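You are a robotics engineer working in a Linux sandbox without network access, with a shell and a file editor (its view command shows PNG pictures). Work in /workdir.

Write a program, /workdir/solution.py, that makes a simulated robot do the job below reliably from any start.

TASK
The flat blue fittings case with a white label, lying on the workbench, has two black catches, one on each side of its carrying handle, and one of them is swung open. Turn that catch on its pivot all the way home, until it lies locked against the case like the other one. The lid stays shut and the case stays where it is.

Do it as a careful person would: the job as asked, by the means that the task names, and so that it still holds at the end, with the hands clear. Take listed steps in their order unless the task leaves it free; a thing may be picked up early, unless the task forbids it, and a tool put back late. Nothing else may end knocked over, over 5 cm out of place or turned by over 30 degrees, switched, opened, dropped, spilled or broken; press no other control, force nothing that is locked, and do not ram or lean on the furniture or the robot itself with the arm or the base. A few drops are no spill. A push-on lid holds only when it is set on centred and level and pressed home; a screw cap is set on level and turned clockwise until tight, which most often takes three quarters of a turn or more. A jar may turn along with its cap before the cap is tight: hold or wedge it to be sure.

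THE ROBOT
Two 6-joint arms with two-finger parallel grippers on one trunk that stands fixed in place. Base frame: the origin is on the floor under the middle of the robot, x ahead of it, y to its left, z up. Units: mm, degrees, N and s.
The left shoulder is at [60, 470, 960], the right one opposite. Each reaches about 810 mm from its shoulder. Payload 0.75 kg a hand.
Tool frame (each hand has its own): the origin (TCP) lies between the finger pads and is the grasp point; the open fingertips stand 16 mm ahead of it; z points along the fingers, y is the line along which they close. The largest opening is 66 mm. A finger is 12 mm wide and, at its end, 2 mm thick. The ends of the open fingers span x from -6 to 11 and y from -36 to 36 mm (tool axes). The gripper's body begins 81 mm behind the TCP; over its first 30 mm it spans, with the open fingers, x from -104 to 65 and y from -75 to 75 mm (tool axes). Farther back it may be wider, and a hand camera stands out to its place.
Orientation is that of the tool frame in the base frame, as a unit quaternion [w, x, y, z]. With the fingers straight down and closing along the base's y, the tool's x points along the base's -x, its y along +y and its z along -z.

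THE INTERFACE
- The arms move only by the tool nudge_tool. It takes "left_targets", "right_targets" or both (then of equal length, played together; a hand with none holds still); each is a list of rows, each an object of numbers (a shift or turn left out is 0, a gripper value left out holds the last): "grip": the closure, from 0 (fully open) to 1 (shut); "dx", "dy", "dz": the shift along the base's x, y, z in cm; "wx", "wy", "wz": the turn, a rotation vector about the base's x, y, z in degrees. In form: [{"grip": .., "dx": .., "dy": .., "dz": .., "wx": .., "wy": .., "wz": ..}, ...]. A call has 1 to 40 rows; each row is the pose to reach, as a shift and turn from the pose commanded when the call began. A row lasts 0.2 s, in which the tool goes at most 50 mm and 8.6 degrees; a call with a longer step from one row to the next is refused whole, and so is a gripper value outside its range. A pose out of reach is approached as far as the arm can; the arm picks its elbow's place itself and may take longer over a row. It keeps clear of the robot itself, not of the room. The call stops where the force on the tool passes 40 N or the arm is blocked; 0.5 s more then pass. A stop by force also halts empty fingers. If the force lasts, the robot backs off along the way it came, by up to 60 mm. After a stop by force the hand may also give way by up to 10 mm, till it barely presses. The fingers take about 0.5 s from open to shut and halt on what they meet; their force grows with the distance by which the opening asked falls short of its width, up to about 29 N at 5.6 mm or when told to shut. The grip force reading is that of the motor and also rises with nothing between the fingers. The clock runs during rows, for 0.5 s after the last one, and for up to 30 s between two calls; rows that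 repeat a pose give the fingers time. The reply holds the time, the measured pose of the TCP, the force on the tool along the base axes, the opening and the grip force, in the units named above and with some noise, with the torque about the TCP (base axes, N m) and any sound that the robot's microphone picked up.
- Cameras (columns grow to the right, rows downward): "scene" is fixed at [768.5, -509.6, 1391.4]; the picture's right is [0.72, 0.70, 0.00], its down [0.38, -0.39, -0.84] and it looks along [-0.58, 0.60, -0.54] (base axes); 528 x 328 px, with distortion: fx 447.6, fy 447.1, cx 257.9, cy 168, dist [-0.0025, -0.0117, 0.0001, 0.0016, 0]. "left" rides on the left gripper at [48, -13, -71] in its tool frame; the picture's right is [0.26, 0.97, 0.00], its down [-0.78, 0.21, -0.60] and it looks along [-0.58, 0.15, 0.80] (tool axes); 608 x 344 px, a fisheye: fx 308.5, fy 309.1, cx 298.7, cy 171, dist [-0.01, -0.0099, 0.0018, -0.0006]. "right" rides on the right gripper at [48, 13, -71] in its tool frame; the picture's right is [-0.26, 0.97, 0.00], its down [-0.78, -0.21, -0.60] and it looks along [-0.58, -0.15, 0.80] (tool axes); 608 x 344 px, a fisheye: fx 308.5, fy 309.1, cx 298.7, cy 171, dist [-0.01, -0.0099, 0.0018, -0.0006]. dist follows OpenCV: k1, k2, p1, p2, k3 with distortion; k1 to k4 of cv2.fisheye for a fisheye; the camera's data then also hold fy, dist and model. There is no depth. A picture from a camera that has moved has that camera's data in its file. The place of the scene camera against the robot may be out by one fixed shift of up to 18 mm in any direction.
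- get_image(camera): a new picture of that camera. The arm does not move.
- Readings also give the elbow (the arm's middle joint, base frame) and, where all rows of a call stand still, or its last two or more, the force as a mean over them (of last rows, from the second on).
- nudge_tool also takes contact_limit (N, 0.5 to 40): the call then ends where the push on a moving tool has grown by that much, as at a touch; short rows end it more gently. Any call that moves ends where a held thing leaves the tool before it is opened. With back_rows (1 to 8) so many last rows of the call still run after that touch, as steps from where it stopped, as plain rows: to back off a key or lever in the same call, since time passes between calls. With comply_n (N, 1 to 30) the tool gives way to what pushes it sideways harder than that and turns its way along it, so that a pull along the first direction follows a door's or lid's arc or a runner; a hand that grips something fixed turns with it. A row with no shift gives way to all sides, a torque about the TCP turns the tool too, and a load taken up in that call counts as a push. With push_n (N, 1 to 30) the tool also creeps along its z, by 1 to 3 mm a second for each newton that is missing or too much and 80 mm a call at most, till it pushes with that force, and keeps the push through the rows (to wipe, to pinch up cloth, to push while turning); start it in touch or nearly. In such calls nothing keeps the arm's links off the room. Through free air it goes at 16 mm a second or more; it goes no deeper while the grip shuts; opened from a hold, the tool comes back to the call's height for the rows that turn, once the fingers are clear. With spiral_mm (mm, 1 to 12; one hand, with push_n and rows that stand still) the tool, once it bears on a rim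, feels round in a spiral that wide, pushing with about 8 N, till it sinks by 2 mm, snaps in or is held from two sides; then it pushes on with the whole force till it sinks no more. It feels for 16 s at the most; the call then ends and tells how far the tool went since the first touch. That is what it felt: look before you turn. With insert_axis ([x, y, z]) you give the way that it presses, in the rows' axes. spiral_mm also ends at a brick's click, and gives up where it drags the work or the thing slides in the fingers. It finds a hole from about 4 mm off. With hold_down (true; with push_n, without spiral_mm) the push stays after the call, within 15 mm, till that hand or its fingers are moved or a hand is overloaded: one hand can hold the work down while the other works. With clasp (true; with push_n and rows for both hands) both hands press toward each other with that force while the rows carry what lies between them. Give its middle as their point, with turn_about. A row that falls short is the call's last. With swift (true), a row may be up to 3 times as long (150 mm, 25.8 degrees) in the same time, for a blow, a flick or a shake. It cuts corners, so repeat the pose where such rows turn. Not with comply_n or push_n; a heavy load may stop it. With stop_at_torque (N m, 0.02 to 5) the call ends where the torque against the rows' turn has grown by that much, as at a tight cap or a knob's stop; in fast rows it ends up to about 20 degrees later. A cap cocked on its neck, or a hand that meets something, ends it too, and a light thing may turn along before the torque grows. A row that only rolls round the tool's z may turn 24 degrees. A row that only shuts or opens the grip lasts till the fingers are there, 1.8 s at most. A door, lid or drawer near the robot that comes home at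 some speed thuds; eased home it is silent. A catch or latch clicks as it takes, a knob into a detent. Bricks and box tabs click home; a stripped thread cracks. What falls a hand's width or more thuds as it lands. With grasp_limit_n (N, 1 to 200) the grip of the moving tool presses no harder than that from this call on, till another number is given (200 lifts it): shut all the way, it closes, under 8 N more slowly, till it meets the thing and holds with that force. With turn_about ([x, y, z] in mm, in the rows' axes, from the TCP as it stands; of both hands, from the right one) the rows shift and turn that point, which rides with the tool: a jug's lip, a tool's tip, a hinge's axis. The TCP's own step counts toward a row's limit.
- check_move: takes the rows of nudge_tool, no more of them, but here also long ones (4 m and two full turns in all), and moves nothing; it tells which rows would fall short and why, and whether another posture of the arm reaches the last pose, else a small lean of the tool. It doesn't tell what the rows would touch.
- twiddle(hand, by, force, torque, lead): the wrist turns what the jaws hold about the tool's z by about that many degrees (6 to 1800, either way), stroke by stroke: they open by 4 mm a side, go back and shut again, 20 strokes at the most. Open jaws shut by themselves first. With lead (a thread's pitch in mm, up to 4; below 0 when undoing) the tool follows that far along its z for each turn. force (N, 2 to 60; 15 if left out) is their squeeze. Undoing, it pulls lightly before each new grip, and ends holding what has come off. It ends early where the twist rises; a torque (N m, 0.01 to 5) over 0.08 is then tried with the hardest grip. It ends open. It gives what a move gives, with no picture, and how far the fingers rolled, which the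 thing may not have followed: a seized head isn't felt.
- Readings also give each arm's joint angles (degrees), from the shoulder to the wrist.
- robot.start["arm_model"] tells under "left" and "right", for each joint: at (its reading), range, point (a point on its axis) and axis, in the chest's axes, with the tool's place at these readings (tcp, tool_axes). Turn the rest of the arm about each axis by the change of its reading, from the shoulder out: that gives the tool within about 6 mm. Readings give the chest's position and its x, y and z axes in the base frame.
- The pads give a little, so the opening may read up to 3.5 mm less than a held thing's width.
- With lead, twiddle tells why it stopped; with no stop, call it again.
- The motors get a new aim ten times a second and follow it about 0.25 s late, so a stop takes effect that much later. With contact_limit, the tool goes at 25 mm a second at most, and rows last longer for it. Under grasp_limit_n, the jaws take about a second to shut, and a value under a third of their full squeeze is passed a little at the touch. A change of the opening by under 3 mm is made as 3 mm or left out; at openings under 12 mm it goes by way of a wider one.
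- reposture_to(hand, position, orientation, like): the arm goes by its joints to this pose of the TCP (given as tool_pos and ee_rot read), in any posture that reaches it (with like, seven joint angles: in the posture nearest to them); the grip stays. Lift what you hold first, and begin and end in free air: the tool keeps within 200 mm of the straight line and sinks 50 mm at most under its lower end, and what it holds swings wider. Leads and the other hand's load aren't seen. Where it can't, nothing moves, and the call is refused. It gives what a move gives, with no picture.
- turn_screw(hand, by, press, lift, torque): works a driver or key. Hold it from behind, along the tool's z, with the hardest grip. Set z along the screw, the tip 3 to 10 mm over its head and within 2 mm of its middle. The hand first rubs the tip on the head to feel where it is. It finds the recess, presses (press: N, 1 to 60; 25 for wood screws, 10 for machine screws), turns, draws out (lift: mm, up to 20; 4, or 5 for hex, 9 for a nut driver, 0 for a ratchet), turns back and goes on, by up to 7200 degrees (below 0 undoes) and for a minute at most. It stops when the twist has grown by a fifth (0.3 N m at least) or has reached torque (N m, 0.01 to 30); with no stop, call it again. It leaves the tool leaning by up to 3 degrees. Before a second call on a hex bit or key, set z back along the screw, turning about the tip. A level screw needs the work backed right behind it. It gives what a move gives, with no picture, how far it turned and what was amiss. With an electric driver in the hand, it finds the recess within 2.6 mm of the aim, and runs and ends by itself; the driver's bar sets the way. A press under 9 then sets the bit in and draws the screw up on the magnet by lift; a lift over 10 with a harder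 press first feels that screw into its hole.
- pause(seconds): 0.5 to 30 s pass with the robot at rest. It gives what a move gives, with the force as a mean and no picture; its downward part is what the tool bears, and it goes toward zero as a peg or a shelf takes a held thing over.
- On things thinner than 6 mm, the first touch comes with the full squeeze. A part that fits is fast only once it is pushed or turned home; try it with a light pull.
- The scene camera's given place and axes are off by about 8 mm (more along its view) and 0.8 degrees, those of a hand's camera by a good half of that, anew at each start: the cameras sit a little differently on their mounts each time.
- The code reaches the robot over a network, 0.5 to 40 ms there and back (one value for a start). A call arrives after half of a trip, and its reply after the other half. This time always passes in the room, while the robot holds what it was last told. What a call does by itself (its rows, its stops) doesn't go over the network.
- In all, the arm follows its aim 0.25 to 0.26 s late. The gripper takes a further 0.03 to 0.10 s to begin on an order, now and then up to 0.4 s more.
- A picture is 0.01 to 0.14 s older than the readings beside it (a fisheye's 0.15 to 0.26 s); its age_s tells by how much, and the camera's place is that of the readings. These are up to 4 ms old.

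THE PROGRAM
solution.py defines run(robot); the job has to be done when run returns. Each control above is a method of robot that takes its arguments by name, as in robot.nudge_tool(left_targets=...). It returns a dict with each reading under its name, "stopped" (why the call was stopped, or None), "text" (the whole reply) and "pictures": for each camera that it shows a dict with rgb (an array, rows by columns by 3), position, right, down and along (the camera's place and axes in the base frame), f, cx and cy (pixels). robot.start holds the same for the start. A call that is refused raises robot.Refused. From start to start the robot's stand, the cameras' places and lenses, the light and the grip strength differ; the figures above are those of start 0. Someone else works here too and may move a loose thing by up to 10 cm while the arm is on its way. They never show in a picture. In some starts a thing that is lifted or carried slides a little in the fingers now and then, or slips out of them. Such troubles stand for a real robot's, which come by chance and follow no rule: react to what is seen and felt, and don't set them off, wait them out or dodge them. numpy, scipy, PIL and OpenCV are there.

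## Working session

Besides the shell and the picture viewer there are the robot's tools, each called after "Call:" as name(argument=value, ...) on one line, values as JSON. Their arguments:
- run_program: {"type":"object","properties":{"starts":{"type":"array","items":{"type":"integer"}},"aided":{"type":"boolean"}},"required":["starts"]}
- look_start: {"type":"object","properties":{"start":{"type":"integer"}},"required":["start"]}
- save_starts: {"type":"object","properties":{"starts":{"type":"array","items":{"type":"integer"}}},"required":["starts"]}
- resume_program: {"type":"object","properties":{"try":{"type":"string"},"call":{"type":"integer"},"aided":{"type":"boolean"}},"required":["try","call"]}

Start 0 reads:
time: 0.0
left_tool_pos: [281.6, 69.2, 1064.2]
left_ee_rot: [-0.004, 0.0, 1.0, 0.006]
left_wrist_force: [-0.7, 0.3, -1.2]
left_ft_torque: [-0.07, 0.0, -0.03]
left_width: 66.0
left_grasp_force: 0.1
left_joint angles: [61.1, 21.3, 0.0, 59.9, 0.0, 99.6, 61.0]
left_elbow: [139.2, 325.9, 1218.2]
right_tool_pos: [384.7, -296.5, 1066.1]
right_ee_rot: [-0.004, 0.0, 1.0, -0.003]
right_wrist_force: [0.6, -0.3, -0.7]
right_ft_torque: [0.01, -0.01, -0.02]
right_width: 66.0
right_grasp_force: 0.0
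right_joint angles: [28.2, 2.1, 0.0, 86.4, 0.0, 92.1, 28.1]
right_elbow: [121.9, -437.0, 1258.0]
chest position: [-0.0, 0.1, 960.0]
chest axes: [[1.0, 0.0, 0.0], [0.0, 1.0, 0.0], [0.0, 0.0, 1.0]]
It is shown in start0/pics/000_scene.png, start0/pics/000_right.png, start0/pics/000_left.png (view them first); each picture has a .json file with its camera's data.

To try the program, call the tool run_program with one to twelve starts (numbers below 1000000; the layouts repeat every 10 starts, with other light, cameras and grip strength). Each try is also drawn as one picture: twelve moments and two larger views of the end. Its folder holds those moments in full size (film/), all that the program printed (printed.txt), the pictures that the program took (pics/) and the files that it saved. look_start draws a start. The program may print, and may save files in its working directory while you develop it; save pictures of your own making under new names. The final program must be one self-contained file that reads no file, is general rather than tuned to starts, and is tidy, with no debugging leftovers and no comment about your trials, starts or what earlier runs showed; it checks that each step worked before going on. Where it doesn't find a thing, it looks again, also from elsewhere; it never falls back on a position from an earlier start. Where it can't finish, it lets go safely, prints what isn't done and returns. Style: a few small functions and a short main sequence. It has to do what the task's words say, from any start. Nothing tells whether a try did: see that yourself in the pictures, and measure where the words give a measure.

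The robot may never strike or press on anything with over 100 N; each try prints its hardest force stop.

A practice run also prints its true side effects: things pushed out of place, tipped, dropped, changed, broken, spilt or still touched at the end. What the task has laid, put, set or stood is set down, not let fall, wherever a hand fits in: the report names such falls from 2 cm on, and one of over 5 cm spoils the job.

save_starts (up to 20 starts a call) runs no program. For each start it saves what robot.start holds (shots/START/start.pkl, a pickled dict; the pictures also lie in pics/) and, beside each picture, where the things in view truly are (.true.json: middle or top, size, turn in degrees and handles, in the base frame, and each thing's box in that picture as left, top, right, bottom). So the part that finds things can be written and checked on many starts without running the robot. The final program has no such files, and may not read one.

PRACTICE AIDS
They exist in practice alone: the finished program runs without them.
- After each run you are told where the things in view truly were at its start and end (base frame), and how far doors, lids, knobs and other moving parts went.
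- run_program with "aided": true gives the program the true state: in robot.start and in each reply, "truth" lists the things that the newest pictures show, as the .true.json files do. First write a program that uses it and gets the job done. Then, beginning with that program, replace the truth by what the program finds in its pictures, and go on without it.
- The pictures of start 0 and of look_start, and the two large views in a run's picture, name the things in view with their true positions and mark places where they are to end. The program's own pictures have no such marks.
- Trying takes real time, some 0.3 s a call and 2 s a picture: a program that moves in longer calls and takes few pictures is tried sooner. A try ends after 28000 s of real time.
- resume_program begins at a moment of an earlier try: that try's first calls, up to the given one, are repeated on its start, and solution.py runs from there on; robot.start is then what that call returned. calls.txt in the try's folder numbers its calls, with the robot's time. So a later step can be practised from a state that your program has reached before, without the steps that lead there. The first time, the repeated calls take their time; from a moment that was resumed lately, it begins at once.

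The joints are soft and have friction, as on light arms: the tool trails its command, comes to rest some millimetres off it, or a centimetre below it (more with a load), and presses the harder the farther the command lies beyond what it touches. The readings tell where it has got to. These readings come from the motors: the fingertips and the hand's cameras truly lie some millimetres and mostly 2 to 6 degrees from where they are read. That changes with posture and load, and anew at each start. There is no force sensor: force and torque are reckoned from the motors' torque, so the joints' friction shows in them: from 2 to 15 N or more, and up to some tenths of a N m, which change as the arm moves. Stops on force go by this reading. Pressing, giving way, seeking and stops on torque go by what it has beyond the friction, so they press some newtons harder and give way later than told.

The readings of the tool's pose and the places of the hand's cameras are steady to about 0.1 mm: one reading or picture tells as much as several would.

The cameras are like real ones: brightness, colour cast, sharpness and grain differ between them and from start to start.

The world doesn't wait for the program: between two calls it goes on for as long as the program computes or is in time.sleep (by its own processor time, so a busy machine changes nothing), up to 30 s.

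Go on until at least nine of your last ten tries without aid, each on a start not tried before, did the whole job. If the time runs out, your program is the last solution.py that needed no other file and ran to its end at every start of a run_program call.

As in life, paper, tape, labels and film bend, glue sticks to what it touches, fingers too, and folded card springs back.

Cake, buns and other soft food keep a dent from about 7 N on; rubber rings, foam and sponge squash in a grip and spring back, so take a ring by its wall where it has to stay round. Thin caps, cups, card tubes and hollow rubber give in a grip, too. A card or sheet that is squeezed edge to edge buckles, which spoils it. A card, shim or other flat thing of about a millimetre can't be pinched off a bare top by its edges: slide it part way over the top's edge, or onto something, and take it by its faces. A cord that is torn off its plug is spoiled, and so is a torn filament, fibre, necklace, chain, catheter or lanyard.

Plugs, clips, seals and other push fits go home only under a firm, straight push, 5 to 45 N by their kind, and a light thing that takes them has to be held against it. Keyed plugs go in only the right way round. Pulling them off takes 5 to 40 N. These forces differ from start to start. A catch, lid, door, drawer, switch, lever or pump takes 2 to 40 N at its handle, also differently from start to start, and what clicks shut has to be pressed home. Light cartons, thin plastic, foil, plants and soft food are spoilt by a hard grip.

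```bash
cd /workdir; ls -laR . | head -50; cat start0/pics/*.json
```

```text
.:
total 16
drwxr-xr-x  4 agent agent 4096 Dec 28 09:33 .
drwxr-xr-x 22 root  root  4096 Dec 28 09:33 ..
drwxr-xr-x  2 agent agent 4096 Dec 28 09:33 pics
drwxr-xr-x  3 agent agent 4096 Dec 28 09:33 start0

./pics:
total 8
drwxr-xr-x 2 agent agent 4096 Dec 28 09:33 .
drwxr-xr-x 4 agent agent 4096 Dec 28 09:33 ..

./start0:
total 12
drwxr-xr-x 3 agent agent 4096 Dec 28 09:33 .
drwxr-xr-x 4 agent agent 4096 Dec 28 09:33 ..
drwxr-xr-x 2 agent agent 4096 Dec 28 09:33 pics

./start0/pics:
total 840
drwxr-xr-x 2 agent agent   4096 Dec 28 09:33 .
drwxr-xr-x 3 agent agent   4096 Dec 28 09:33 ..
-rw-r--r-- 1 agent agent    271 Jan  1  1970 000_left.json
-rw-r--r-- 1 agent agent 284443 Jan  1  1970 000_left.png
-rw-r--r-- 1 agent agent    273 Jan  1  1970 000_right.json
-rw-r--r-- 1 agent agent 282584 Jan  1  1970 000_right.png
-rw-r--r-- 1 agent agent    275 Jan  1  1970 000_scene.json
-rw-r--r-- 1 agent agent 269781 Jan  1  1970 000_scene.png
{"position": [233.9, 56.5, 1136.0], "right": [-0.2571, 0.9663, 0.0117], "down": [0.7793, 0.2003, 0.5938], "along": [0.5715, 0.1618, -0.8045], "f": 308.5, "cx": 298.7, "cy": 171.0, "fy": 309.1, "dist": [-0.01, -0.0099, 0.0018, -0.0006], "model": "fisheye", "age_s": 0.197}{"position": [337.0, -283.0, 1137.2], "right": [0.2548, 0.967, -0.009], "down": [0.7808, -0.2002, 0.5919], "along": [0.5705, -0.1579, -0.8059], "f": 308.5, "cx": 298.7, "cy": 171.0, "fy": 309.1, "dist": [-0.01, -0.0099, 0.0018, -0.0006], "model": "fisheye", "age_s": 0.229}{"position": [768.5, -509.6, 1391.4], "right": [0.7188, 0.6952, 0.0], "down": [0.3776, -0.3905, -0.8396], "along": [-0.5837, 0.6035, -0.5432], "f": 447.6, "cx": 257.9, "cy": 168.0, "fy": 447.1, "dist": [-0.0025, -0.0117, 0.0001, 0.0016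, 0], "model": "radial", "age_s": 0.116}
```

View /workdir/start0/pics/000_scene.png

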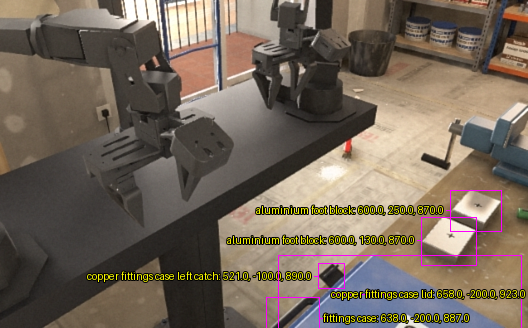

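View /workdir/start0/pics/000_right.png

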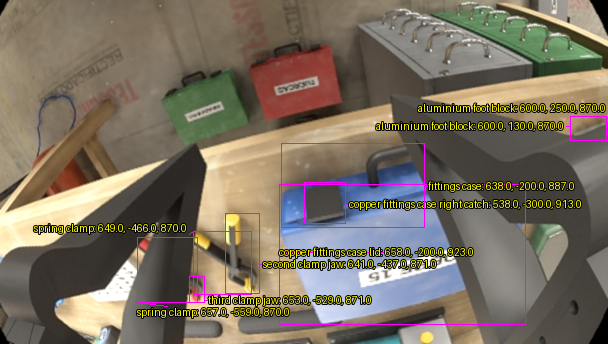

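View /workdir/start0/pics/000_left.png

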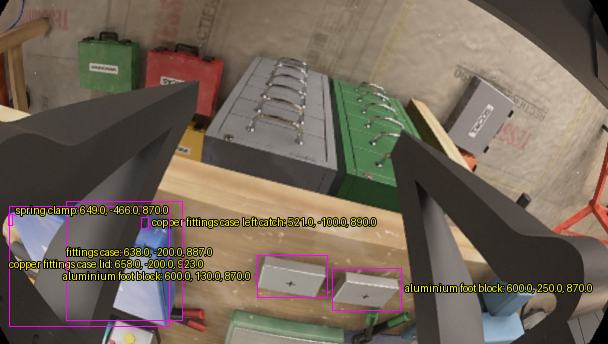

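Call:
save_starts(starts=[0,1,2,3,4,5,6,7,8,9,10,11,12,13,14,15,16,17,18,19])

```text
shots/0: start.pkl, pics/000_scene.true.json, pics/000_right.true.json, pics/000_left.true.json
shots/1: start.pkl, pics/000_scene.true.json, pics/000_right.true.json, pics/000_left.true.json
shots/2: start.pkl, pics/000_scene.true.json, pics/000_right.true.json, pics/000_left.true.json
shots/3: start.pkl, pics/000_scene.true.json, pics/000_right.true.json, pics/000_left.true.json
shots/4: start.pkl, pics/000_scene.true.json, pics/000_right.true.json, pics/000_left.true.json
shots/5: start.pkl, pics/000_scene.true.json, pics/000_right.true.json, pics/000_left.true.json
shots/6: start.pkl, pics/000_scene.true.json, pics/000_right.true.json, pics/000_left.true.json
shots/7: start.pkl, pics/000_scene.true.json, pics/000_right.true.json, pics/000_left.true.json
shots/8: start.pkl, pics/000_scene.true.json, pics/000_right.true.json, pics/000_left.true.json
shots/9: start.pkl, pics/000_scene.true.json, pics/000_right.true.json, pics/000_left.true.json
shots/10: start.pkl, pics/000_scene.true.json, pics/000_right.true.json, pics/000_left.true.json
shots/11: start.pkl, pics/000_scene.true.json, pics/000_right.true.json, pics/000_left.true.json
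shots/12: start.pkl, pics/000_scene.true.json, pics/000_right.true.json, pics/000_left.true.json
shots/13: start.pkl, pics/000_scene.true.json, pics/000_right.true.json, pics/000_left.true.json
shots/14: start.pkl, pics/000_scene.true.json, pics/000_right.true.json, pics/000_left.true.json
shots/15: start.pkl, pics/000_scene.true.json, pics/000_right.true.json, pics/000_left.true.json
shots/16: start.pkl, pics/000_scene.true.json, pics/000_right.true.json, pics/000_left.true.json
shots/17: start.pkl, pics/000_scene.true.json, pics/000_right.true.json, pics/000_left.true.json
shots/18: start.pkl, pics/000_scene.true.json, pics/000_right.true.json, pics/000_left.true.json
shots/19: start.pkl, pics/000_scene.true.json, pics/000_right.true.json, pics/000_left.true.json
```

Call:
look_start(start=1)

```text
time: 0.0
left_tool_pos: [269.8, 106.6, 1064.7]
left_ee_rot: [-0.004, 0.0, 1.0, 0.005]
left_wrist_force: [0.1, -0.8, 0.7]
left_ft_torque: [-0.02, 0.0, 0.02]
left_width: 66.0
left_grasp_force: 0.2
left_joint angles: [60.0, 12.5, 0.0, 72.8, 0.1, 95.4, 59.9]
left_elbow: [122.0, 362.9, 1240.1]
right_tool_pos: [316.5, -159.4, 1064.9]
right_ee_rot: [-0.003, -0.001, 1.0, -0.004]
right_wrist_force: [-0.6, 0.1, -0.4]
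right_ft_torque: [-0.04, 0.02, 0.01]
right_width: 66.0
right_grasp_force: 0.1
right_joint angles: [50.5, 9.1, 0.0, 77.5, 0.0, 94.1, 50.3]
right_elbow: [126.8, -388.0, 1247.1]
chest position: [-0.1, -0.0, 960.0]
chest axes: [[1.0, 0.0, 0.0], [0.0, 1.0, 0.0], [0.0, 0.0, 1.0]]
pictures: runs/002_start1/pics/000_scene.png, runs/002_start1/pics/000_right.png, runs/002_start1/pics/000_left.png
```

```bash
cd /workdir; ls -R shots/0 runs; cat shots/0/pics/*.true.json; python3 -c "
import pickle
d=pickle.load(open('shots/0/start.pkl','rb'))
for k,v in d.items():
    if k!='pictures': print(k, v)
print({k:{a:(b if a!='rgb' else b.shape) for a,b in v.items()} for k,v in d['pictures'].items()})
"; nproc; python3 -c "import cv2, scipy, numpy; print(cv2.__version__, scipy.__version__, numpy.__version__)"; pip list 2>/dev/null
```

```text
runs:
002_start1

runs/002_start1:
pics

runs/002_start1/pics:
000_left.json
000_left.png
000_right.json
000_right.png
000_scene.json
000_scene.png

shots/0:
pics
start.pkl

shots/0/pics:
000_left.json
000_left.png
000_left.true.json
000_right.json
000_right.png
000_right.true.json
000_scene.json
000_scene.png
000_scene.true.json
{"time_s": 0.0, "things": [{"name": "copper fittings case left catch", "centre": [521.0, -100.0, 890.0], "handles": [[505.0, -100.0, 895.0]], "moves": "turns", "axis": [0.0, -1.0, 0.0], "pivot": [546.0, -100.0, 890.0], "now": 70.0, "shut_open": [0.0, 70.0], "box": [141, 217, 148, 228]}, {"name": "copper fittings case right catch", "centre": [538.0, -300.0, 913.0], "handles": [[537.0, -300.0, 930.0]], "moves": "turns", "axis": [0.0, -1.0, 0.0], "pivot": [546.0, -300.0, 890.0], "now": 0.0, "shut_open": [0.0, 70.0]}, {"name": "copper fittings case lid", "centre": [658.0, -200.0, 923.0], "handles": [[544.0, -200.0, 920.0]], "moves":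 "turns", "axis": [0.0, 1.0, 0.0], "pivot": [773.0, -200.0, 916.0], "now": -0.0, "shut_open": [0.0, 110.0], "box": [9, 206, 169, 326]}, {"name": "fittings case", "centre": [638.0, -200.0, 887.0], "size": [300.0, 265.0, 55.0], "yaw": -90.0, "tilt": 0, "foot_top_z": [860.0, 915.0], "handles": [[515.0, -200.0, 888.0]], "box": [66, 201, 182, 320]}, {"name": "second clamp jaw", "centre": [641.0, -437.0, 871.0], "handles": [[589.0, -423.0, 870.0]], "moves": "turns", "axis": [-0.01, 0.0, 1.0], "pivot": [660.0, -450.0, 871.0], "now": -0.0, "shut_open": [0.0, 36.0]}, {"name": "spring clamp", "centre": [649.0, -466.0, 870.0], "size": [151.0, 49.0, 21.0], "yaw": 2.0, "tilt": 1, "foot_top_z": [859.0, 882.0], "box": [8, 214, 12, 225]}, {"name": "aluminium foot block", "centre": [600.0, 130.0, 870.0], "size": [90.0, 60.0, 20.0], "yaw": -87.0, "tilt": 0, "foot_top_z": [860.0, 880.0], "box": [257, 255, 327, 297]}, {"name": "third clamp jaw", "centre": [653.0, -529.0, 871.0], "handles": [[603.0, -508.0, 870.0]], "moves": "turns", "axis": [-0.01, 0.0, 1.0], "pivot": [670.0, -545.0, 871.0], "now": -0.0, "shut_open": [0.0, 36.0]}, {"name": "spring clamp", "centre": [657.0, -559.0, 870.0], "size": [151.0, 49.0, 21.0], "yaw": -6.0, "tilt": 1, "foot_top_z": [859.0, 882.0]}, {"name": "aluminium foot block", "centre": [600.0, 250.0, 870.0], "size": [90.0, 60.0, 20.0], "yaw": -89.0, "tilt": 0, "foot_top_z": [860.0, 880.0], "box": [332, 268, 401, 310]}]}{"time_s": 0.0, "things": [{"name": "copper fittings case left catch", "centre": [521.0, -100.0, 890.0], "handles": [[505.0, -100.0, 895.0]], "moves": "turns", "axis": [0.0, -1.0, 0.0], "pivot": [546.0, -100.0, 890.0], "now": 70.0, "shut_open": [0.0, 70.0]}, {"name": "copper fittings case right catch", "centre": [538.0, -300.0, 913.0], "handles": [[537.0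, -300.0, 930.0]], "moves": "turns", "axis": [0.0, -1.0, 0.0], "pivot": [546.0, -300.0, 890.0], "now": 0.0, "shut_open": [0.0, 70.0], "box": [304, 182, 345, 223]}, {"name": "copper fittings case lid", "centre": [658.0, -200.0, 923.0], "handles": [[544.0, -200.0, 920.0]], "moves": "turns", "axis": [0.0, 1.0, 0.0], "pivot": [773.0, -200.0, 916.0], "now": -0.0, "shut_open": [0.0, 110.0], "box": [279, 184, 525, 324]}, {"name": "fittings case", "centre": [638.0, -200.0, 887.0], "size": [300.0, 265.0, 55.0], "yaw": -90.0, "tilt": 0, "foot_top_z": [860.0, 915.0], "handles": [[515.0, -200.0, 888.0]], "box": [281, 143, 424, 227]}, {"name": "second clamp jaw", "centre": [641.0, -437.0, 871.0], "handles": [[589.0, -423.0, 870.0]], "moves": "turns", "axis": [-0.01, 0.0, 1.0], "pivot": [660.0, -450.0, 871.0], "now": -0.0, "shut_open": [0.0, 36.0], "box": [225, 213, 259, 293]}, {"name": "spring clamp", "centre": [649.0, -466.0, 870.0], "size": [151.0, 49.0, 21.0], "yaw": 2.0, "tilt": 1, "foot_top_z": [859.0, 882.0], "box": [193, 231, 251, 294]}, {"name": "aluminium foot block", "centre": [600.0, 130.0, 870.0], "size": [90.0, 60.0, 20.0], "yaw": -87.0, "tilt": 0, "foot_top_z": [860.0, 880.0], "box": [570, 116, 606, 140]}, {"name": "third clamp jaw", "centre": [653.0, -529.0, 871.0], "handles": [[603.0, -508.0, 870.0]], "moves": "turns", "axis": [-0.01, 0.0, 1.0], "pivot": [670.0, -545.0, 871.0], "now": -0.0, "shut_open": [0.0, 36.0], "box": [189, 276, 204, 302]}, {"name": "spring clamp", "centre": [657.0, -559.0, 870.0], "size": [151.0, 49.0, 21.0], "yaw": -6.0, "tilt": 1, "foot_top_z": [859.0, 882.0], "box": [137, 237, 197, 302]}, {"name": "aluminium foot block", "centre": [600.0, 250.0, 870.0], "size": [90.0, 60.0, 20.0], "yaw": -89.0, "tilt": 0, "foot_top_z": [860.0, 880.0], "box":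 [609, 106, 638, 133]}]}{"time_s": 0.0, "things": [{"name": "copper fittings case left catch", "centre": [521.0, -100.0, 890.0], "handles": [[505.0, -100.0, 895.0]], "moves": "turns", "axis": [0.0, -1.0, 0.0], "pivot": [546.0, -100.0, 890.0], "now": 70.0, "shut_open": [0.0, 70.0], "box": [318, 263, 344, 288]}, {"name": "copper fittings case right catch", "centre": [538.0, -300.0, 913.0], "handles": [[537.0, -300.0, 930.0]], "moves": "turns", "axis": [0.0, -1.0, 0.0], "pivot": [546.0, -300.0, 890.0], "now": 0.0, "shut_open": [0.0, 70.0]}, {"name": "copper fittings case lid", "centre": [658.0, -200.0, 923.0], "handles": [[544.0, -200.0, 920.0]], "moves": "turns", "axis": [0.0, 1.0, 0.0], "pivot": [773.0, -200.0, 916.0], "now": -0.0, "shut_open": [0.0, 110.0], "box": [278, 255, 521, 337]}, {"name": "fittings case", "centre": [638.0, -200.0, 887.0], "size": [300.0, 265.0, 55.0], "yaw": -90.0, "tilt": 0, "foot_top_z": [860.0, 915.0], "handles": [[515.0, -200.0, 888.0]], "box": [266, 297, 319, 337]}, {"name": "second clamp jaw", "centre": [641.0, -437.0, 871.0], "handles": [[589.0, -423.0, 870.0]], "moves": "turns", "axis": [-0.01, 0.0, 1.0], "pivot": [660.0, -450.0, 871.0], "now": -0.0, "shut_open": [0.0, 36.0]}, {"name": "spring clamp", "centre": [649.0, -466.0, 870.0], "size": [151.0, 49.0, 21.0], "yaw": 2.0, "tilt": 1, "foot_top_z": [859.0, 882.0]}, {"name": "aluminium foot block", "centre": [600.0, 130.0, 870.0], "size": [90.0, 60.0, 20.0], "yaw": -87.0, "tilt": 0, "foot_top_z": [860.0, 880.0], "box": [421, 217, 476, 265]}, {"name": "third clamp jaw", "centre": [653.0, -529.0, 871.0], "handles": [[603.0, -508.0, 870.0]], "moves": "turns", "axis": [-0.01, 0.0, 1.0], "pivot": [670.0, -545.0, 871.0], "now": -0.0, "shut_open": [0.0, 36.0]}, {"name": "spring clamp", "centre":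 [657.0, -559.0, 870.0], "size": [151.0, 49.0, 21.0], "yaw": -6.0, "tilt": 1, "foot_top_z": [859.0, 882.0]}, {"name": "aluminium foot block", "centre": [600.0, 250.0, 870.0], "size": [90.0, 60.0, 20.0], "yaw": -89.0, "tilt": 0, "foot_top_z": [860.0, 880.0], "box": [450, 190, 501, 231]}]}stopped None
text time: 0.0
left_tool_pos: [281.6, 69.2, 1064.2]
left_ee_rot: [-0.004, 0.0, 1.0, 0.006]
left_wrist_force: [-0.7, 0.3, -1.2]
left_ft_torque: [-0.07, 0.0, -0.03]
left_width: 66.0
left_grasp_force: 0.1
left_joint angles: [61.1, 21.3, 0.0, 59.9, 0.0, 99.6, 61.0]
left_elbow: [139.2, 325.9, 1218.2]
right_tool_pos: [384.7, -296.5, 1066.1]
right_ee_rot: [-0.004, 0.0, 1.0, -0.003]
right_wrist_force: [0.6, -0.3, -0.7]
right_ft_torque: [0.01, -0.01, -0.02]
right_width: 66.0
right_grasp_force: 0.0
right_joint angles: [28.2, 2.1, 0.0, 86.4, 0.0, 92.1, 28.1]
right_elbow: [121.9, -437.0, 1258.0]
chest position: [-0.0, 0.1, 960.0]
chest axes: [[1.0, 0.0, 0.0], [0.0, 1.0, 0.0], [0.0, 0.0, 1.0]]
time 0.0
left_tool_pos [281.6, 69.2, 1064.2]
left_ee_rot [-0.004, 0.0, 1.0, 0.006]
left_wrist_force [-0.7, 0.3, -1.2]
left_ft_torque [-0.07, 0.0, -0.03]
left_width 66.0
left_grasp_force 0.1
left_joint angles [61.1, 21.3, 0.0, 59.9, 0.0, 99.6, 61.0]
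left_elbow [139.2, 325.9, 1218.2]
right_tool_pos [384.7, -296.5, 1066.1]
right_ee_rot [-0.004, 0.0, 1.0, -0.003]
right_wrist_force [0.6, -0.3, -0.7]
right_ft_torque [0.01, -0.01, -0.02]
right_width 66.0
right_grasp_force 0.0
right_joint angles [28.2, 2.1, 0.0, 86.4, 0.0, 92.1, 28.1]
right_elbow [121.9, -437.0, 1258.0]
chest position [-0.0, 0.1, 960.0]
chest axes [[1.0, 0.0, 0.0], [0.0, 1.0, 0.0], [0.0, 0.0, 1.0]]
arm_model {'left': {'at': [61.07, 21.26, 0.0, 59.92, 0.04, 99.63, 61.0], 'range': [[-175.0, 175.0], [-104.0, 70.0], [0.0, 0.0], [2.0, 178.0], [-175.0, 175.0], [-105.0, 126.0], [-175.0, 175.0]], 'point': [[60.0, 470.0, -48.1], [60.0, 470.0, 0.0], [60.0, 470.0, 0.0], [139.5, 326.2, 258.0], [235.1, 153.2, 288.7], [282.9, 66.8, 304.0], [282.1, 68.0, 199.3]], 'axis': [[0.0, 0.0, -1.0], [0.8752, 0.4838, 0.0], [0.0, 0.0, 0.0], [0.8752, 0.4838, 0.0], [-0.478, 0.8648, -0.1534], [0.8753, 0.4837, -0.0008], [0.0075, -0.012, 0.9999]], 'slides': [False, False, False, False, False, False, False], 'tcp': [281.5, 69.2, 104.3], 'tool_axes': [[-1.0, 0.0005, 0.0067], [0.0006, 0.9999, 0.012], [-0.0067, 0.012, -0.9999]]}, 'right': {'at': [28.15, 2.07, 0.0, 86.39, -0.03, 92.14, 28.12], 'range': [[-175.0, 175.0], [-104.0, 70.0], [0.0, 0.0], [2.0, 178.0], [-175.0, 175.0], [-105.0, 126.0], [-175.0, 175.0]], 'point': [[60.0, -470.0, -48.0], [60.0, -470.0, 0.0], [60.0, -470.0, 0.0], [122.0, -436.8, 297.7], [298.3, -342.5, 303.0], [386.4, -295.3, 305.7], [385.5, -295.9, 201.0]], 'axis': [[0.0, 0.0, 1.0], [-0.4718, 0.8817, 0.0], [0.0, 0.0, 0.0], [-0.4718, 0.8817, 0.0], [0.8814, 0.4717, 0.0269], [-0.4718, 0.8817, -0.0006], [-0.009, -0.0055, -0.9999]], 'slides': [False, False, False, False, False, False, False], 'tcp': [384.7, -296.4, 106.0], 'tool_axes': [[-1.0, 0.0003, 0.0082], [0.0002, 1.0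, -0.0055], [-0.0083, -0.0055, -1.0]]}}
{'scene': {'position': array([ 768.5, -509.6, 1391.4]), 'right': array([0.7188, 0.6952, 0.    ]), 'down': array([ 0.3776, -0.3905, -0.8396]), 'along': array([-0.5837,  0.6035, -0.5432]), 'f': 447.6, 'cx': 257.9, 'cy': 168.0, 'fy': 447.1, 'dist': array([-0.0025, -0.0117,  0.0001,  0.0016,  0.    ]), 'model': 'radial', 'age_s': 0.116, 'rgb': (328, 528, 3)}, 'right': {'position': array([ 337. , -283. , 1137.2]), 'right': array([ 0.2548,  0.967 , -0.009 ]), 'down': array([ 0.7808, -0.2002,  0.5919]), 'along': array([ 0.5705, -0.1579, -0.8059]), 'f': 308.5, 'cx': 298.7, 'cy': 171.0, 'fy': 309.1, 'dist': array([-0.01  , -0.0099,  0.0018, -0.0006]), 'model': 'fisheye', 'age_s': 0.229, 'rgb': (344, 608, 3)}, 'left': {'position': array([ 233.9,   56.5, 1136. ]), 'right': array([-0.2571,  0.9663,  0.0117]), 'down': array([0.7793, 0.2003, 0.5938]), 'along': array([ 0.5715,  0.1618, -0.8045]), 'f': 308.5, 'cx': 298.7, 'cy': 171.0, 'fy': 309.1, 'dist': array([-0.01  , -0.0099,  0.0018, -0.0006]), 'model': 'fisheye', 'age_s': 0.197, 'rgb': (344, 608, 3)}}
2
4.12.0 1.16.1 2.3.5
```

```bash
cd /workdir; python3 -c "
import json,glob
for s in range(20):
    seen={}
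    for f in glob.glob(f'shots/{s}/pics/*.true.json'):
        d=json.load(open(f))
        for t in (d if isinstance(d,list) else d.get('things',d)):
            seen[t['name']]=t
    print(s)
    for n,t in seen.items():
        if 'case' in n: print('   ',{k:v for k,v in t.items() if k!='box'})
"
```

```text
0
    {'name': 'copper fittings case left catch', 'centre': [521.0, -100.0, 890.0], 'handles': [[505.0, -100.0, 895.0]], 'moves': 'turns', 'axis': [0.0, -1.0, 0.0], 'pivot': [546.0, -100.0, 890.0], 'now': 70.0, 'shut_open': [0.0, 70.0]}
    {'name': 'copper fittings case right catch', 'centre': [538.0, -300.0, 913.0], 'handles': [[537.0, -300.0, 930.0]], 'moves': 'turns', 'axis': [0.0, -1.0, 0.0], 'pivot': [546.0, -300.0, 890.0], 'now': 0.0, 'shut_open': [0.0, 70.0]}
    {'name': 'copper fittings case lid', 'centre': [658.0, -200.0, 923.0], 'handles': [[544.0, -200.0, 920.0]], 'moves': 'turns', 'axis': [0.0, 1.0, 0.0], 'pivot': [773.0, -200.0, 916.0], 'now': -0.0, 'shut_open': [0.0, 110.0]}
    {'name': 'fittings case', 'centre': [638.0, -200.0, 887.0], 'size': [300.0, 265.0, 55.0], 'yaw': -90.0, 'tilt': 0, 'foot_top_z': [860.0, 915.0], 'handles': [[515.0, -200.0, 888.0]]}
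1
    {'name': 'copper fittings case left catch', 'centre': [571.0, -50.0, 890.0], 'handles': [[555.0, -50.0, 895.0]], 'moves': 'turns', 'axis': [0.0, -1.0, 0.0], 'pivot': [596.0, -50.0, 890.0], 'now': 70.0, 'shut_open': [0.0, 70.0]}
    {'name': 'copper fittings case right catch', 'centre': [588.0, -250.0, 913.0], 'handles': [[587.0, -250.0, 930.0]], 'moves': 'turns', 'axis': [0.0, -1.0, 0.0], 'pivot': [596.0, -250.0, 890.0], 'now': 0.0, 'shut_open': [0.0, 70.0]}
    {'name': 'copper fittings case lid', 'centre': [708.0, -150.0, 923.0], 'handles': [[594.0, -150.0, 920.0]], 'moves': 'turns', 'axis': [0.0, 1.0, 0.0], 'pivot': [823.0, -150.0, 916.0], 'now': -0.0, 'shut_open': [0.0, 110.0]}
    {'name': 'fittings case', 'centre': [688.0, -150.0, 887.0], 'size': [300.0, 265.0, 55.0], 'yaw': -90.0, 'tilt': 0, 'foot_top_z': [860.0, 915.0], 'handles': [[565.0, -150.0, 888.0]]}
2
    {'name': 'copper fittings case left catch', 'centre': [521.0, -50.0, 890.0], 'handles': [[505.0, -50.0, 895.0]], 'moves': 'turns', 'axis': [0.0, -1.0, 0.0], 'pivot': [546.0, -50.0, 890.0], 'now': 70.0, 'shut_open': [0.0, 70.0]}
    {'name': 'copper fittings case right catch', 'centre': [538.0, -250.0, 913.0], 'handles': [[537.0, -250.0, 930.0]], 'moves': 'turns', 'axis': [0.0, -1.0, 0.0], 'pivot': [546.0, -250.0, 890.0], 'now': 0.0, 'shut_open': [0.0, 70.0]}
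    {'name': 'copper fittings case lid', 'centre': [658.0, -150.0, 923.0], 'handles': [[544.0, -150.0, 920.0]], 'moves': 'turns', 'axis': [0.0, 1.0, 0.0], 'pivot': [773.0, -150.0, 916.0], 'now': -0.0, 'shut_open': [0.0, 110.0]}
    {'name': 'fittings case', 'centre': [637.0, -150.0, 887.0], 'size': [300.0, 265.0, 55.0], 'yaw': -90.0, 'tilt': 0, 'foot_top_z': [860.0, 915.0], 'handles': [[515.0, -150.0, 888.0]]}
3
    {'name': 'copper fittings case left catch', 'centre': [521.0, -100.0, 890.0], 'handles': [[505.0, -100.0, 895.0]], 'moves': 'turns', 'axis': [0.0, -1.0, 0.0], 'pivot': [546.0, -100.0, 890.0], 'now': 70.0, 'shut_open': [0.0, 70.0]}
    {'name': 'copper fittings case right catch', 'centre': [538.0, -300.0, 913.0], 'handles': [[537.0, -300.0, 930.0]], 'moves': 'turns', 'axis': [0.0, -1.0, 0.0], 'pivot': [546.0, -300.0, 890.0], 'now': 0.0, 'shut_open': [0.0, 70.0]}
    {'name': 'copper fittings case lid', 'centre': [658.0, -200.0, 923.0], 'handles': [[544.0, -200.0, 920.0]], 'moves': 'turns', 'axis': [0.0, 1.0, 0.0], 'pivot': [773.0, -200.0, 916.0], 'now': -0.0, 'shut_open': [0.0, 110.0]}
    {'name': 'fittings case', 'centre': [637.0, -200.0, 887.0], 'size': [300.0, 265.0, 55.0], 'yaw': -90.0, 'tilt': 0, 'foot_top_z': [860.0, 915.0], 'handles': [[515.0, -200.0, 888.0]]}
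4
    {'name': 'copper fittings case left catch', 'centre': [571.0, -50.0, 890.0], 'handles': [[555.0, -50.0, 895.0]], 'moves': 'turns', 'axis': [0.0, -1.0, 0.0], 'pivot': [596.0, -50.0, 890.0], 'now': 70.0, 'shut_open': [0.0, 70.0]}
    {'name': 'copper fittings case right catch', 'centre': [588.0, -250.0, 913.0], 'handles': [[587.0, -250.0, 930.0]], 'moves': 'turns', 'axis': [0.0, -1.0, 0.0], 'pivot': [596.0, -250.0, 890.0], 'now': 0.0, 'shut_open': [0.0, 70.0]}
    {'name': 'copper fittings case lid', 'centre': [708.0, -150.0, 923.0], 'handles': [[594.0, -150.0, 920.0]], 'moves': 'turns', 'axis': [0.0, 1.0, 0.0], 'pivot': [823.0, -150.0, 916.0], 'now': -0.0, 'shut_open': [0.0, 110.0]}
    {'name': 'fittings case', 'centre': [687.0, -150.0, 887.0], 'size': [300.0, 265.0, 55.0], 'yaw': -90.0, 'tilt': 0, 'foot_top_z': [860.0, 915.0], 'handles': [[565.0, -150.0, 888.0]]}
5
    {'name': 'copper fittings case left catch', 'centre': [521.0, -50.0, 890.0], 'handles': [[505.0, -50.0, 895.0]], 'moves': 'turns', 'axis': [0.0, -1.0, 0.0], 'pivot': [546.0, -50.0, 890.0], 'now': 70.0, 'shut_open': [0.0, 70.0]}
    {'name': 'copper fittings case right catch', 'centre': [538.0, -250.0, 913.0], 'handles': [[537.0, -250.0, 930.0]], 'moves': 'turns', 'axis': [0.0, -1.0, 0.0], 'pivot': [546.0, -250.0, 890.0], 'now': 0.0, 'shut_open': [0.0, 70.0]}
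    {'name': 'copper fittings case lid', 'centre': [658.0, -150.0, 923.0], 'handles': [[544.0, -150.0, 920.0]], 'moves': 'turns', 'axis': [0.0, 1.0, 0.0], 'pivot': [773.0, -150.0, 916.0], 'now': -0.0, 'shut_open': [0.0, 110.0]}
    {'name': 'fittings case', 'centre': [637.0, -150.0, 887.0], 'size': [300.0, 265.0, 55.0], 'yaw': -90.0, 'tilt': 0, 'foot_top_z': [860.0, 915.0], 'handles': [[515.0, -150.0, 888.0]]}
6
    {'name': 'copper fittings case left catch', 'centre': [521.0, -100.0, 890.0], 'handles': [[505.0, -100.0, 895.0]], 'moves': 'turns', 'axis': [0.0, -1.0, 0.0], 'pivot': [546.0, -100.0, 890.0], 'now': 70.0, 'shut_open': [0.0, 70.0]}
    {'name': 'copper fittings case right catch', 'centre': [538.0, -300.0, 913.0], 'handles': [[537.0, -300.0, 930.0]], 'moves': 'turns', 'axis': [0.0, -1.0, 0.0], 'pivot': [546.0, -300.0, 890.0], 'now': 0.0, 'shut_open': [0.0, 70.0]}
    {'name': 'copper fittings case lid', 'centre': [658.0, -200.0, 923.0], 'handles': [[544.0, -200.0, 920.0]], 'moves': 'turns', 'axis': [0.0, 1.0, 0.0], 'pivot': [773.0, -200.0, 916.0], 'now': -0.0, 'shut_open': [0.0, 110.0]}
    {'name': 'fittings case', 'centre': [637.0, -200.0, 887.0], 'size': [300.0, 265.0, 55.0], 'yaw': -90.0, 'tilt': 0, 'foot_top_z': [860.0, 915.0], 'handles': [[515.0, -200.0, 888.0]]}
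7
    {'name': 'copper fittings case left catch', 'centre': [571.0, -50.0, 890.0], 'handles': [[555.0, -50.0, 895.0]], 'moves': 'turns', 'axis': [0.0, -1.0, 0.0], 'pivot': [596.0, -50.0, 890.0], 'now': 70.0, 'shut_open': [0.0, 70.0]}
    {'name': 'copper fittings case right catch', 'centre': [588.0, -250.0, 913.0], 'handles': [[587.0, -250.0, 930.0]], 'moves': 'turns', 'axis': [0.0, -1.0, 0.0], 'pivot': [596.0, -250.0, 890.0], 'now': 0.0, 'shut_open': [0.0, 70.0]}
    {'name': 'copper fittings case lid', 'centre': [708.0, -150.0, 923.0], 'handles': [[594.0, -150.0, 920.0]], 'moves': 'turns', 'axis': [0.0, 1.0, 0.0], 'pivot': [823.0, -150.0, 916.0], 'now': -0.0, 'shut_open': [0.0, 110.0]}
    {'name': 'fittings case', 'centre': [688.0, -150.0, 887.0], 'size': [300.0, 265.0, 55.0], 'yaw': -90.0, 'tilt': 0, 'foot_top_z': [860.0, 915.0], 'handles': [[565.0, -150.0, 888.0]]}
8
    {'name': 'copper fittings case left catch', 'centre': [521.0, -50.0, 890.0], 'handles': [[505.0, -50.0, 895.0]], 'moves': 'turns', 'axis': [0.0, -1.0, 0.0], 'pivot': [546.0, -50.0, 890.0], 'now': 70.0, 'shut_open': [0.0, 70.0]}
    {'name': 'copper fittings case right catch', 'centre': [538.0, -250.0, 913.0], 'handles': [[537.0, -250.0, 930.0]], 'moves': 'turns', 'axis': [0.0, -1.0, 0.0], 'pivot': [546.0, -250.0, 890.0], 'now': 0.0, 'shut_open': [0.0, 70.0]}
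    {'name': 'copper fittings case lid', 'centre': [658.0, -150.0, 923.0], 'handles': [[544.0, -150.0, 920.0]], 'moves': 'turns', 'axis': [0.0, 1.0, 0.0], 'pivot': [773.0, -150.0, 916.0], 'now': -0.0, 'shut_open': [0.0, 110.0]}
    {'name': 'fittings case', 'centre': [637.0, -150.0, 887.0], 'size': [300.0, 265.0, 55.0], 'yaw': -90.0, 'tilt': 0, 'foot_top_z': [860.0, 915.0], 'handles': [[515.0, -150.0, 888.0]]}
9
    {'name': 'copper fittings case left catch', 'centre': [521.0, -100.0, 890.0], 'handles': [[505.0, -100.0, 895.0]], 'moves': 'turns', 'axis': [0.0, -1.0, 0.0], 'pivot': [546.0, -100.0, 890.0], 'now': 70.0, 'shut_open': [0.0, 70.0]}
    {'name': 'copper fittings case right catch', 'centre': [538.0, -300.0, 913.0], 'handles': [[537.0, -300.0, 930.0]], 'moves': 'turns', 'axis': [0.0, -1.0, 0.0], 'pivot': [546.0, -300.0, 890.0], 'now': 0.0, 'shut_open': [0.0, 70.0]}
    {'name': 'copper fittings case lid', 'centre': [658.0, -200.0, 923.0], 'handles': [[544.0, -200.0, 920.0]], 'moves': 'turns', 'axis': [0.0, 1.0, 0.0], 'pivot': [773.0, -200.0, 916.0], 'now': -0.0, 'shut_open': [0.0, 110.0]}
    {'name': 'fittings case', 'centre': [638.0, -200.0, 887.0], 'size': [300.0, 265.0, 55.0], 'yaw': -90.0, 'tilt': 0, 'foot_top_z': [860.0, 915.0], 'handles': [[515.0, -200.0, 888.0]]}
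10
    {'name': 'copper fittings case left catch', 'centre': [521.0, -100.0, 890.0], 'handles': [[505.0, -100.0, 895.0]], 'moves': 'turns', 'axis': [0.0, -1.0, 0.0], 'pivot': [546.0, -100.0, 890.0], 'now': 70.0, 'shut_open': [0.0, 70.0]}
    {'name': 'copper fittings case right catch', 'centre': [538.0, -300.0, 913.0], 'handles': [[537.0, -300.0, 930.0]], 'moves': 'turns', 'axis': [0.0, -1.0, 0.0], 'pivot': [546.0, -300.0, 890.0], 'now': 0.0, 'shut_open': [0.0, 70.0]}
    {'name': 'copper fittings case lid', 'centre': [658.0, -200.0, 923.0], 'handles': [[544.0, -200.0, 920.0]], 'moves': 'turns', 'axis': [0.0, 1.0, 0.0], 'pivot': [773.0, -200.0, 916.0], 'now': -0.0, 'shut_open': [0.0, 110.0]}
    {'name': 'fittings case', 'centre': [638.0, -200.0, 887.0], 'size': [300.0, 265.0, 55.0], 'yaw': -90.0, 'tilt': 0, 'foot_top_z': [860.0, 915.0], 'handles': [[515.0, -200.0, 888.0]]}
11
    {'name': 'copper fittings case left catch', 'centre': [571.0, -50.0, 890.0], 'handles': [[555.0, -50.0, 895.0]], 'moves': 'turns', 'axis': [0.0, -1.0, 0.0], 'pivot': [596.0, -50.0, 890.0], 'now': 70.0, 'shut_open': [0.0, 70.0]}
    {'name': 'copper fittings case right catch', 'centre': [588.0, -250.0, 913.0], 'handles': [[587.0, -250.0, 930.0]], 'moves': 'turns', 'axis': [0.0, -1.0, 0.0], 'pivot': [596.0, -250.0, 890.0], 'now': 0.0, 'shut_open': [0.0, 70.0]}
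    {'name': 'copper fittings case lid', 'centre': [708.0, -150.0, 923.0], 'handles': [[594.0, -150.0, 920.0]], 'moves': 'turns', 'axis': [0.0, 1.0, 0.0], 'pivot': [823.0, -150.0, 916.0], 'now': -0.0, 'shut_open': [0.0, 110.0]}
    {'name': 'fittings case', 'centre': [688.0, -150.0, 887.0], 'size': [300.0, 265.0, 55.0], 'yaw': -90.0, 'tilt': 0, 'foot_top_z': [860.0, 915.0], 'handles': [[565.0, -150.0, 888.0]]}
12
    {'name': 'copper fittings case left catch', 'centre': [521.0, -50.0, 890.0], 'handles': [[505.0, -50.0, 895.0]], 'moves': 'turns', 'axis': [0.0, -1.0, 0.0], 'pivot': [546.0, -50.0, 890.0], 'now': 70.0, 'shut_open': [0.0, 70.0]}
    {'name': 'copper fittings case right catch', 'centre': [538.0, -250.0, 913.0], 'handles': [[537.0, -250.0, 930.0]], 'moves': 'turns', 'axis': [0.0, -1.0, 0.0], 'pivot': [546.0, -250.0, 890.0], 'now': 0.0, 'shut_open': [0.0, 70.0]}
    {'name': 'copper fittings case lid', 'centre': [658.0, -150.0, 923.0], 'handles': [[544.0, -150.0, 920.0]], 'moves': 'turns', 'axis': [0.0, 1.0, 0.0], 'pivot': [773.0, -150.0, 916.0], 'now': -0.0, 'shut_open': [0.0, 110.0]}
    {'name': 'fittings case', 'centre': [637.0, -150.0, 887.0], 'size': [300.0, 265.0, 55.0], 'yaw': -90.0, 'tilt': 0, 'foot_top_z': [860.0, 915.0], 'handles': [[515.0, -150.0, 888.0]]}
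13
    {'name': 'copper fittings case left catch', 'centre': [521.0, -100.0, 890.0], 'handles': [[505.0, -100.0, 895.0]], 'moves': 'turns', 'axis': [0.0, -1.0, 0.0], 'pivot': [546.0, -100.0, 890.0], 'now': 70.0, 'shut_open': [0.0, 70.0]}
    {'name': 'copper fittings case right catch', 'centre': [538.0, -300.0, 913.0], 'handles': [[537.0, -300.0, 930.0]], 'moves': 'turns', 'axis': [0.0, -1.0, 0.0], 'pivot': [546.0, -300.0, 890.0], 'now': 0.0, 'shut_open': [0.0, 70.0]}
    {'name': 'copper fittings case lid', 'centre': [658.0, -200.0, 923.0], 'handles': [[544.0, -200.0, 920.0]], 'moves': 'turns', 'axis': [0.0, 1.0, 0.0], 'pivot': [773.0, -200.0, 916.0], 'now': -0.0, 'shut_open': [0.0, 110.0]}
    {'name': 'fittings case', 'centre': [638.0, -200.0, 887.0], 'size': [300.0, 265.0, 55.0], 'yaw': -90.0, 'tilt': 0, 'foot_top_z': [860.0, 915.0], 'handles': [[515.0, -200.0, 888.0]]}
14
    {'name': 'copper fittings case left catch', 'centre': [571.0, -50.0, 890.0], 'handles': [[555.0, -50.0, 895.0]], 'moves': 'turns', 'axis': [0.0, -1.0, 0.0], 'pivot': [596.0, -50.0, 890.0], 'now': 70.0, 'shut_open': [0.0, 70.0]}
    {'name': 'copper fittings case right catch', 'centre': [588.0, -250.0, 913.0], 'handles': [[587.0, -250.0, 930.0]], 'moves': 'turns', 'axis': [0.0, -1.0, 0.0], 'pivot': [596.0, -250.0, 890.0], 'now': 0.0, 'shut_open': [0.0, 70.0]}
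    {'name': 'copper fittings case lid', 'centre': [708.0, -150.0, 923.0], 'handles': [[594.0, -150.0, 920.0]], 'moves': 'turns', 'axis': [0.0, 1.0, 0.0], 'pivot': [823.0, -150.0, 916.0], 'now': -0.0, 'shut_open': [0.0, 110.0]}
    {'name': 'fittings case', 'centre': [688.0, -150.0, 887.0], 'size': [300.0, 265.0, 55.0], 'yaw': -90.0, 'tilt': 0, 'foot_top_z': [860.0, 915.0], 'handles': [[565.0, -150.0, 888.0]]}
15
    {'name': 'copper fittings case left catch', 'centre': [521.0, -50.0, 890.0], 'handles': [[505.0, -50.0, 895.0]], 'moves': 'turns', 'axis': [0.0, -1.0, 0.0], 'pivot': [546.0, -50.0, 890.0], 'now': 70.0, 'shut_open': [0.0, 70.0]}
    {'name': 'copper fittings case right catch', 'centre': [538.0, -250.0, 913.0], 'handles': [[537.0, -250.0, 930.0]], 'moves': 'turns', 'axis': [0.0, -1.0, 0.0], 'pivot': [546.0, -250.0, 890.0], 'now': 0.0, 'shut_open': [0.0, 70.0]}
    {'name': 'copper fittings case lid', 'centre': [658.0, -150.0, 923.0], 'handles': [[544.0, -150.0, 920.0]], 'moves': 'turns', 'axis': [0.0, 1.0, 0.0], 'pivot': [773.0, -150.0, 916.0], 'now': -0.0, 'shut_open': [0.0, 110.0]}
    {'name': 'fittings case', 'centre': [638.0, -150.0, 887.0], 'size': [300.0, 265.0, 55.0], 'yaw': -90.0, 'tilt': 0, 'foot_top_z': [860.0, 915.0], 'handles': [[515.0, -150.0, 888.0]]}
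16
    {'name': 'copper fittings case left catch', 'centre': [521.0, -100.0, 890.0], 'handles': [[505.0, -100.0, 895.0]], 'moves': 'turns', 'axis': [0.0, -1.0, 0.0], 'pivot': [546.0, -100.0, 890.0], 'now': 70.0, 'shut_open': [0.0, 70.0]}
    {'name': 'copper fittings case right catch', 'centre': [538.0, -300.0, 913.0], 'handles': [[537.0, -300.0, 930.0]], 'moves': 'turns', 'axis': [0.0, -1.0, 0.0], 'pivot': [546.0, -300.0, 890.0], 'now': 0.0, 'shut_open': [0.0, 70.0]}
    {'name': 'copper fittings case lid', 'centre': [658.0, -200.0, 923.0], 'handles': [[544.0, -200.0, 920.0]], 'moves': 'turns', 'axis': [0.0, 1.0, 0.0], 'pivot': [773.0, -200.0, 916.0], 'now': -0.0, 'shut_open': [0.0, 110.0]}
    {'name': 'fittings case', 'centre': [638.0, -200.0, 887.0], 'size': [300.0, 265.0, 55.0], 'yaw': -90.0, 'tilt': 0, 'foot_top_z': [860.0, 915.0], 'handles': [[515.0, -200.0, 888.0]]}
17
    {'name': 'copper fittings case left catch', 'centre': [571.0, -50.0, 890.0], 'handles': [[555.0, -50.0, 895.0]], 'moves': 'turns', 'axis': [0.0, -1.0, 0.0], 'pivot': [596.0, -50.0, 890.0], 'now': 70.0, 'shut_open': [0.0, 70.0]}
    {'name': 'copper fittings case right catch', 'centre': [588.0, -250.0, 913.0], 'handles': [[587.0, -250.0, 930.0]], 'moves': 'turns', 'axis': [0.0, -1.0, 0.0], 'pivot': [596.0, -250.0, 890.0], 'now': 0.0, 'shut_open': [0.0, 70.0]}
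    {'name': 'copper fittings case lid', 'centre': [708.0, -150.0, 923.0], 'handles': [[594.0, -150.0, 920.0]], 'moves': 'turns', 'axis': [0.0, 1.0, 0.0], 'pivot': [823.0, -150.0, 916.0], 'now': -0.0, 'shut_open': [0.0, 110.0]}
    {'name': 'fittings case', 'centre': [687.0, -150.0, 887.0], 'size': [300.0, 265.0, 55.0], 'yaw': -90.0, 'tilt': 0, 'foot_top_z': [860.0, 915.0], 'handles': [[565.0, -150.0, 888.0]]}
18
    {'name': 'copper fittings case left catch', 'centre': [521.0, -50.0, 890.0], 'handles': [[505.0, -50.0, 895.0]], 'moves': 'turns', 'axis': [0.0, -1.0, 0.0], 'pivot': [546.0, -50.0, 890.0], 'now': 70.0, 'shut_open': [0.0, 70.0]}
    {'name': 'copper fittings case right catch', 'centre': [538.0, -250.0, 913.0], 'handles': [[537.0, -250.0, 930.0]], 'moves': 'turns', 'axis': [0.0, -1.0, 0.0], 'pivot': [546.0, -250.0, 890.0], 'now': 0.0, 'shut_open': [0.0, 70.0]}
    {'name': 'copper fittings case lid', 'centre': [658.0, -150.0, 923.0], 'handles': [[544.0, -150.0, 920.0]], 'moves': 'turns', 'axis': [0.0, 1.0, 0.0], 'pivot': [773.0, -150.0, 916.0], 'now': -0.0, 'shut_open': [0.0, 110.0]}
    {'name': 'fittings case', 'centre': [638.0, -150.0, 887.0], 'size': [300.0, 265.0, 55.0], 'yaw': -90.0, 'tilt': 0, 'foot_top_z': [860.0, 915.0], 'handles': [[515.0, -150.0, 888.0]]}
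19
    {'name': 'copper fittings case left catch', 'centre': [521.0, -100.0, 890.0], 'handles': [[505.0, -100.0, 895.0]], 'moves': 'turns', 'axis': [0.0, -1.0, 0.0], 'pivot': [546.0, -100.0, 890.0], 'now': 70.0, 'shut_open': [0.0, 70.0]}
    {'name': 'copper fittings case right catch', 'centre': [538.0, -300.0, 913.0], 'handles': [[537.0, -300.0, 930.0]], 'moves': 'turns', 'axis': [0.0, -1.0, 0.0], 'pivot': [546.0, -300.0, 890.0], 'now': 0.0, 'shut_open': [0.0, 70.0]}
    {'name': 'copper fittings case lid', 'centre': [658.0, -200.0, 923.0], 'handles': [[544.0, -200.0, 920.0]], 'moves': 'turns', 'axis': [0.0, 1.0, 0.0], 'pivot': [773.0, -200.0, 916.0], 'now': -0.0, 'shut_open': [0.0, 110.0]}
    {'name': 'fittings case', 'centre': [638.0, -200.0, 887.0], 'size': [300.0, 265.0, 55.0], 'yaw': -90.0, 'tilt': 0, 'foot_top_z': [860.0, 915.0], 'handles': [[515.0, -200.0, 888.0]]}
```

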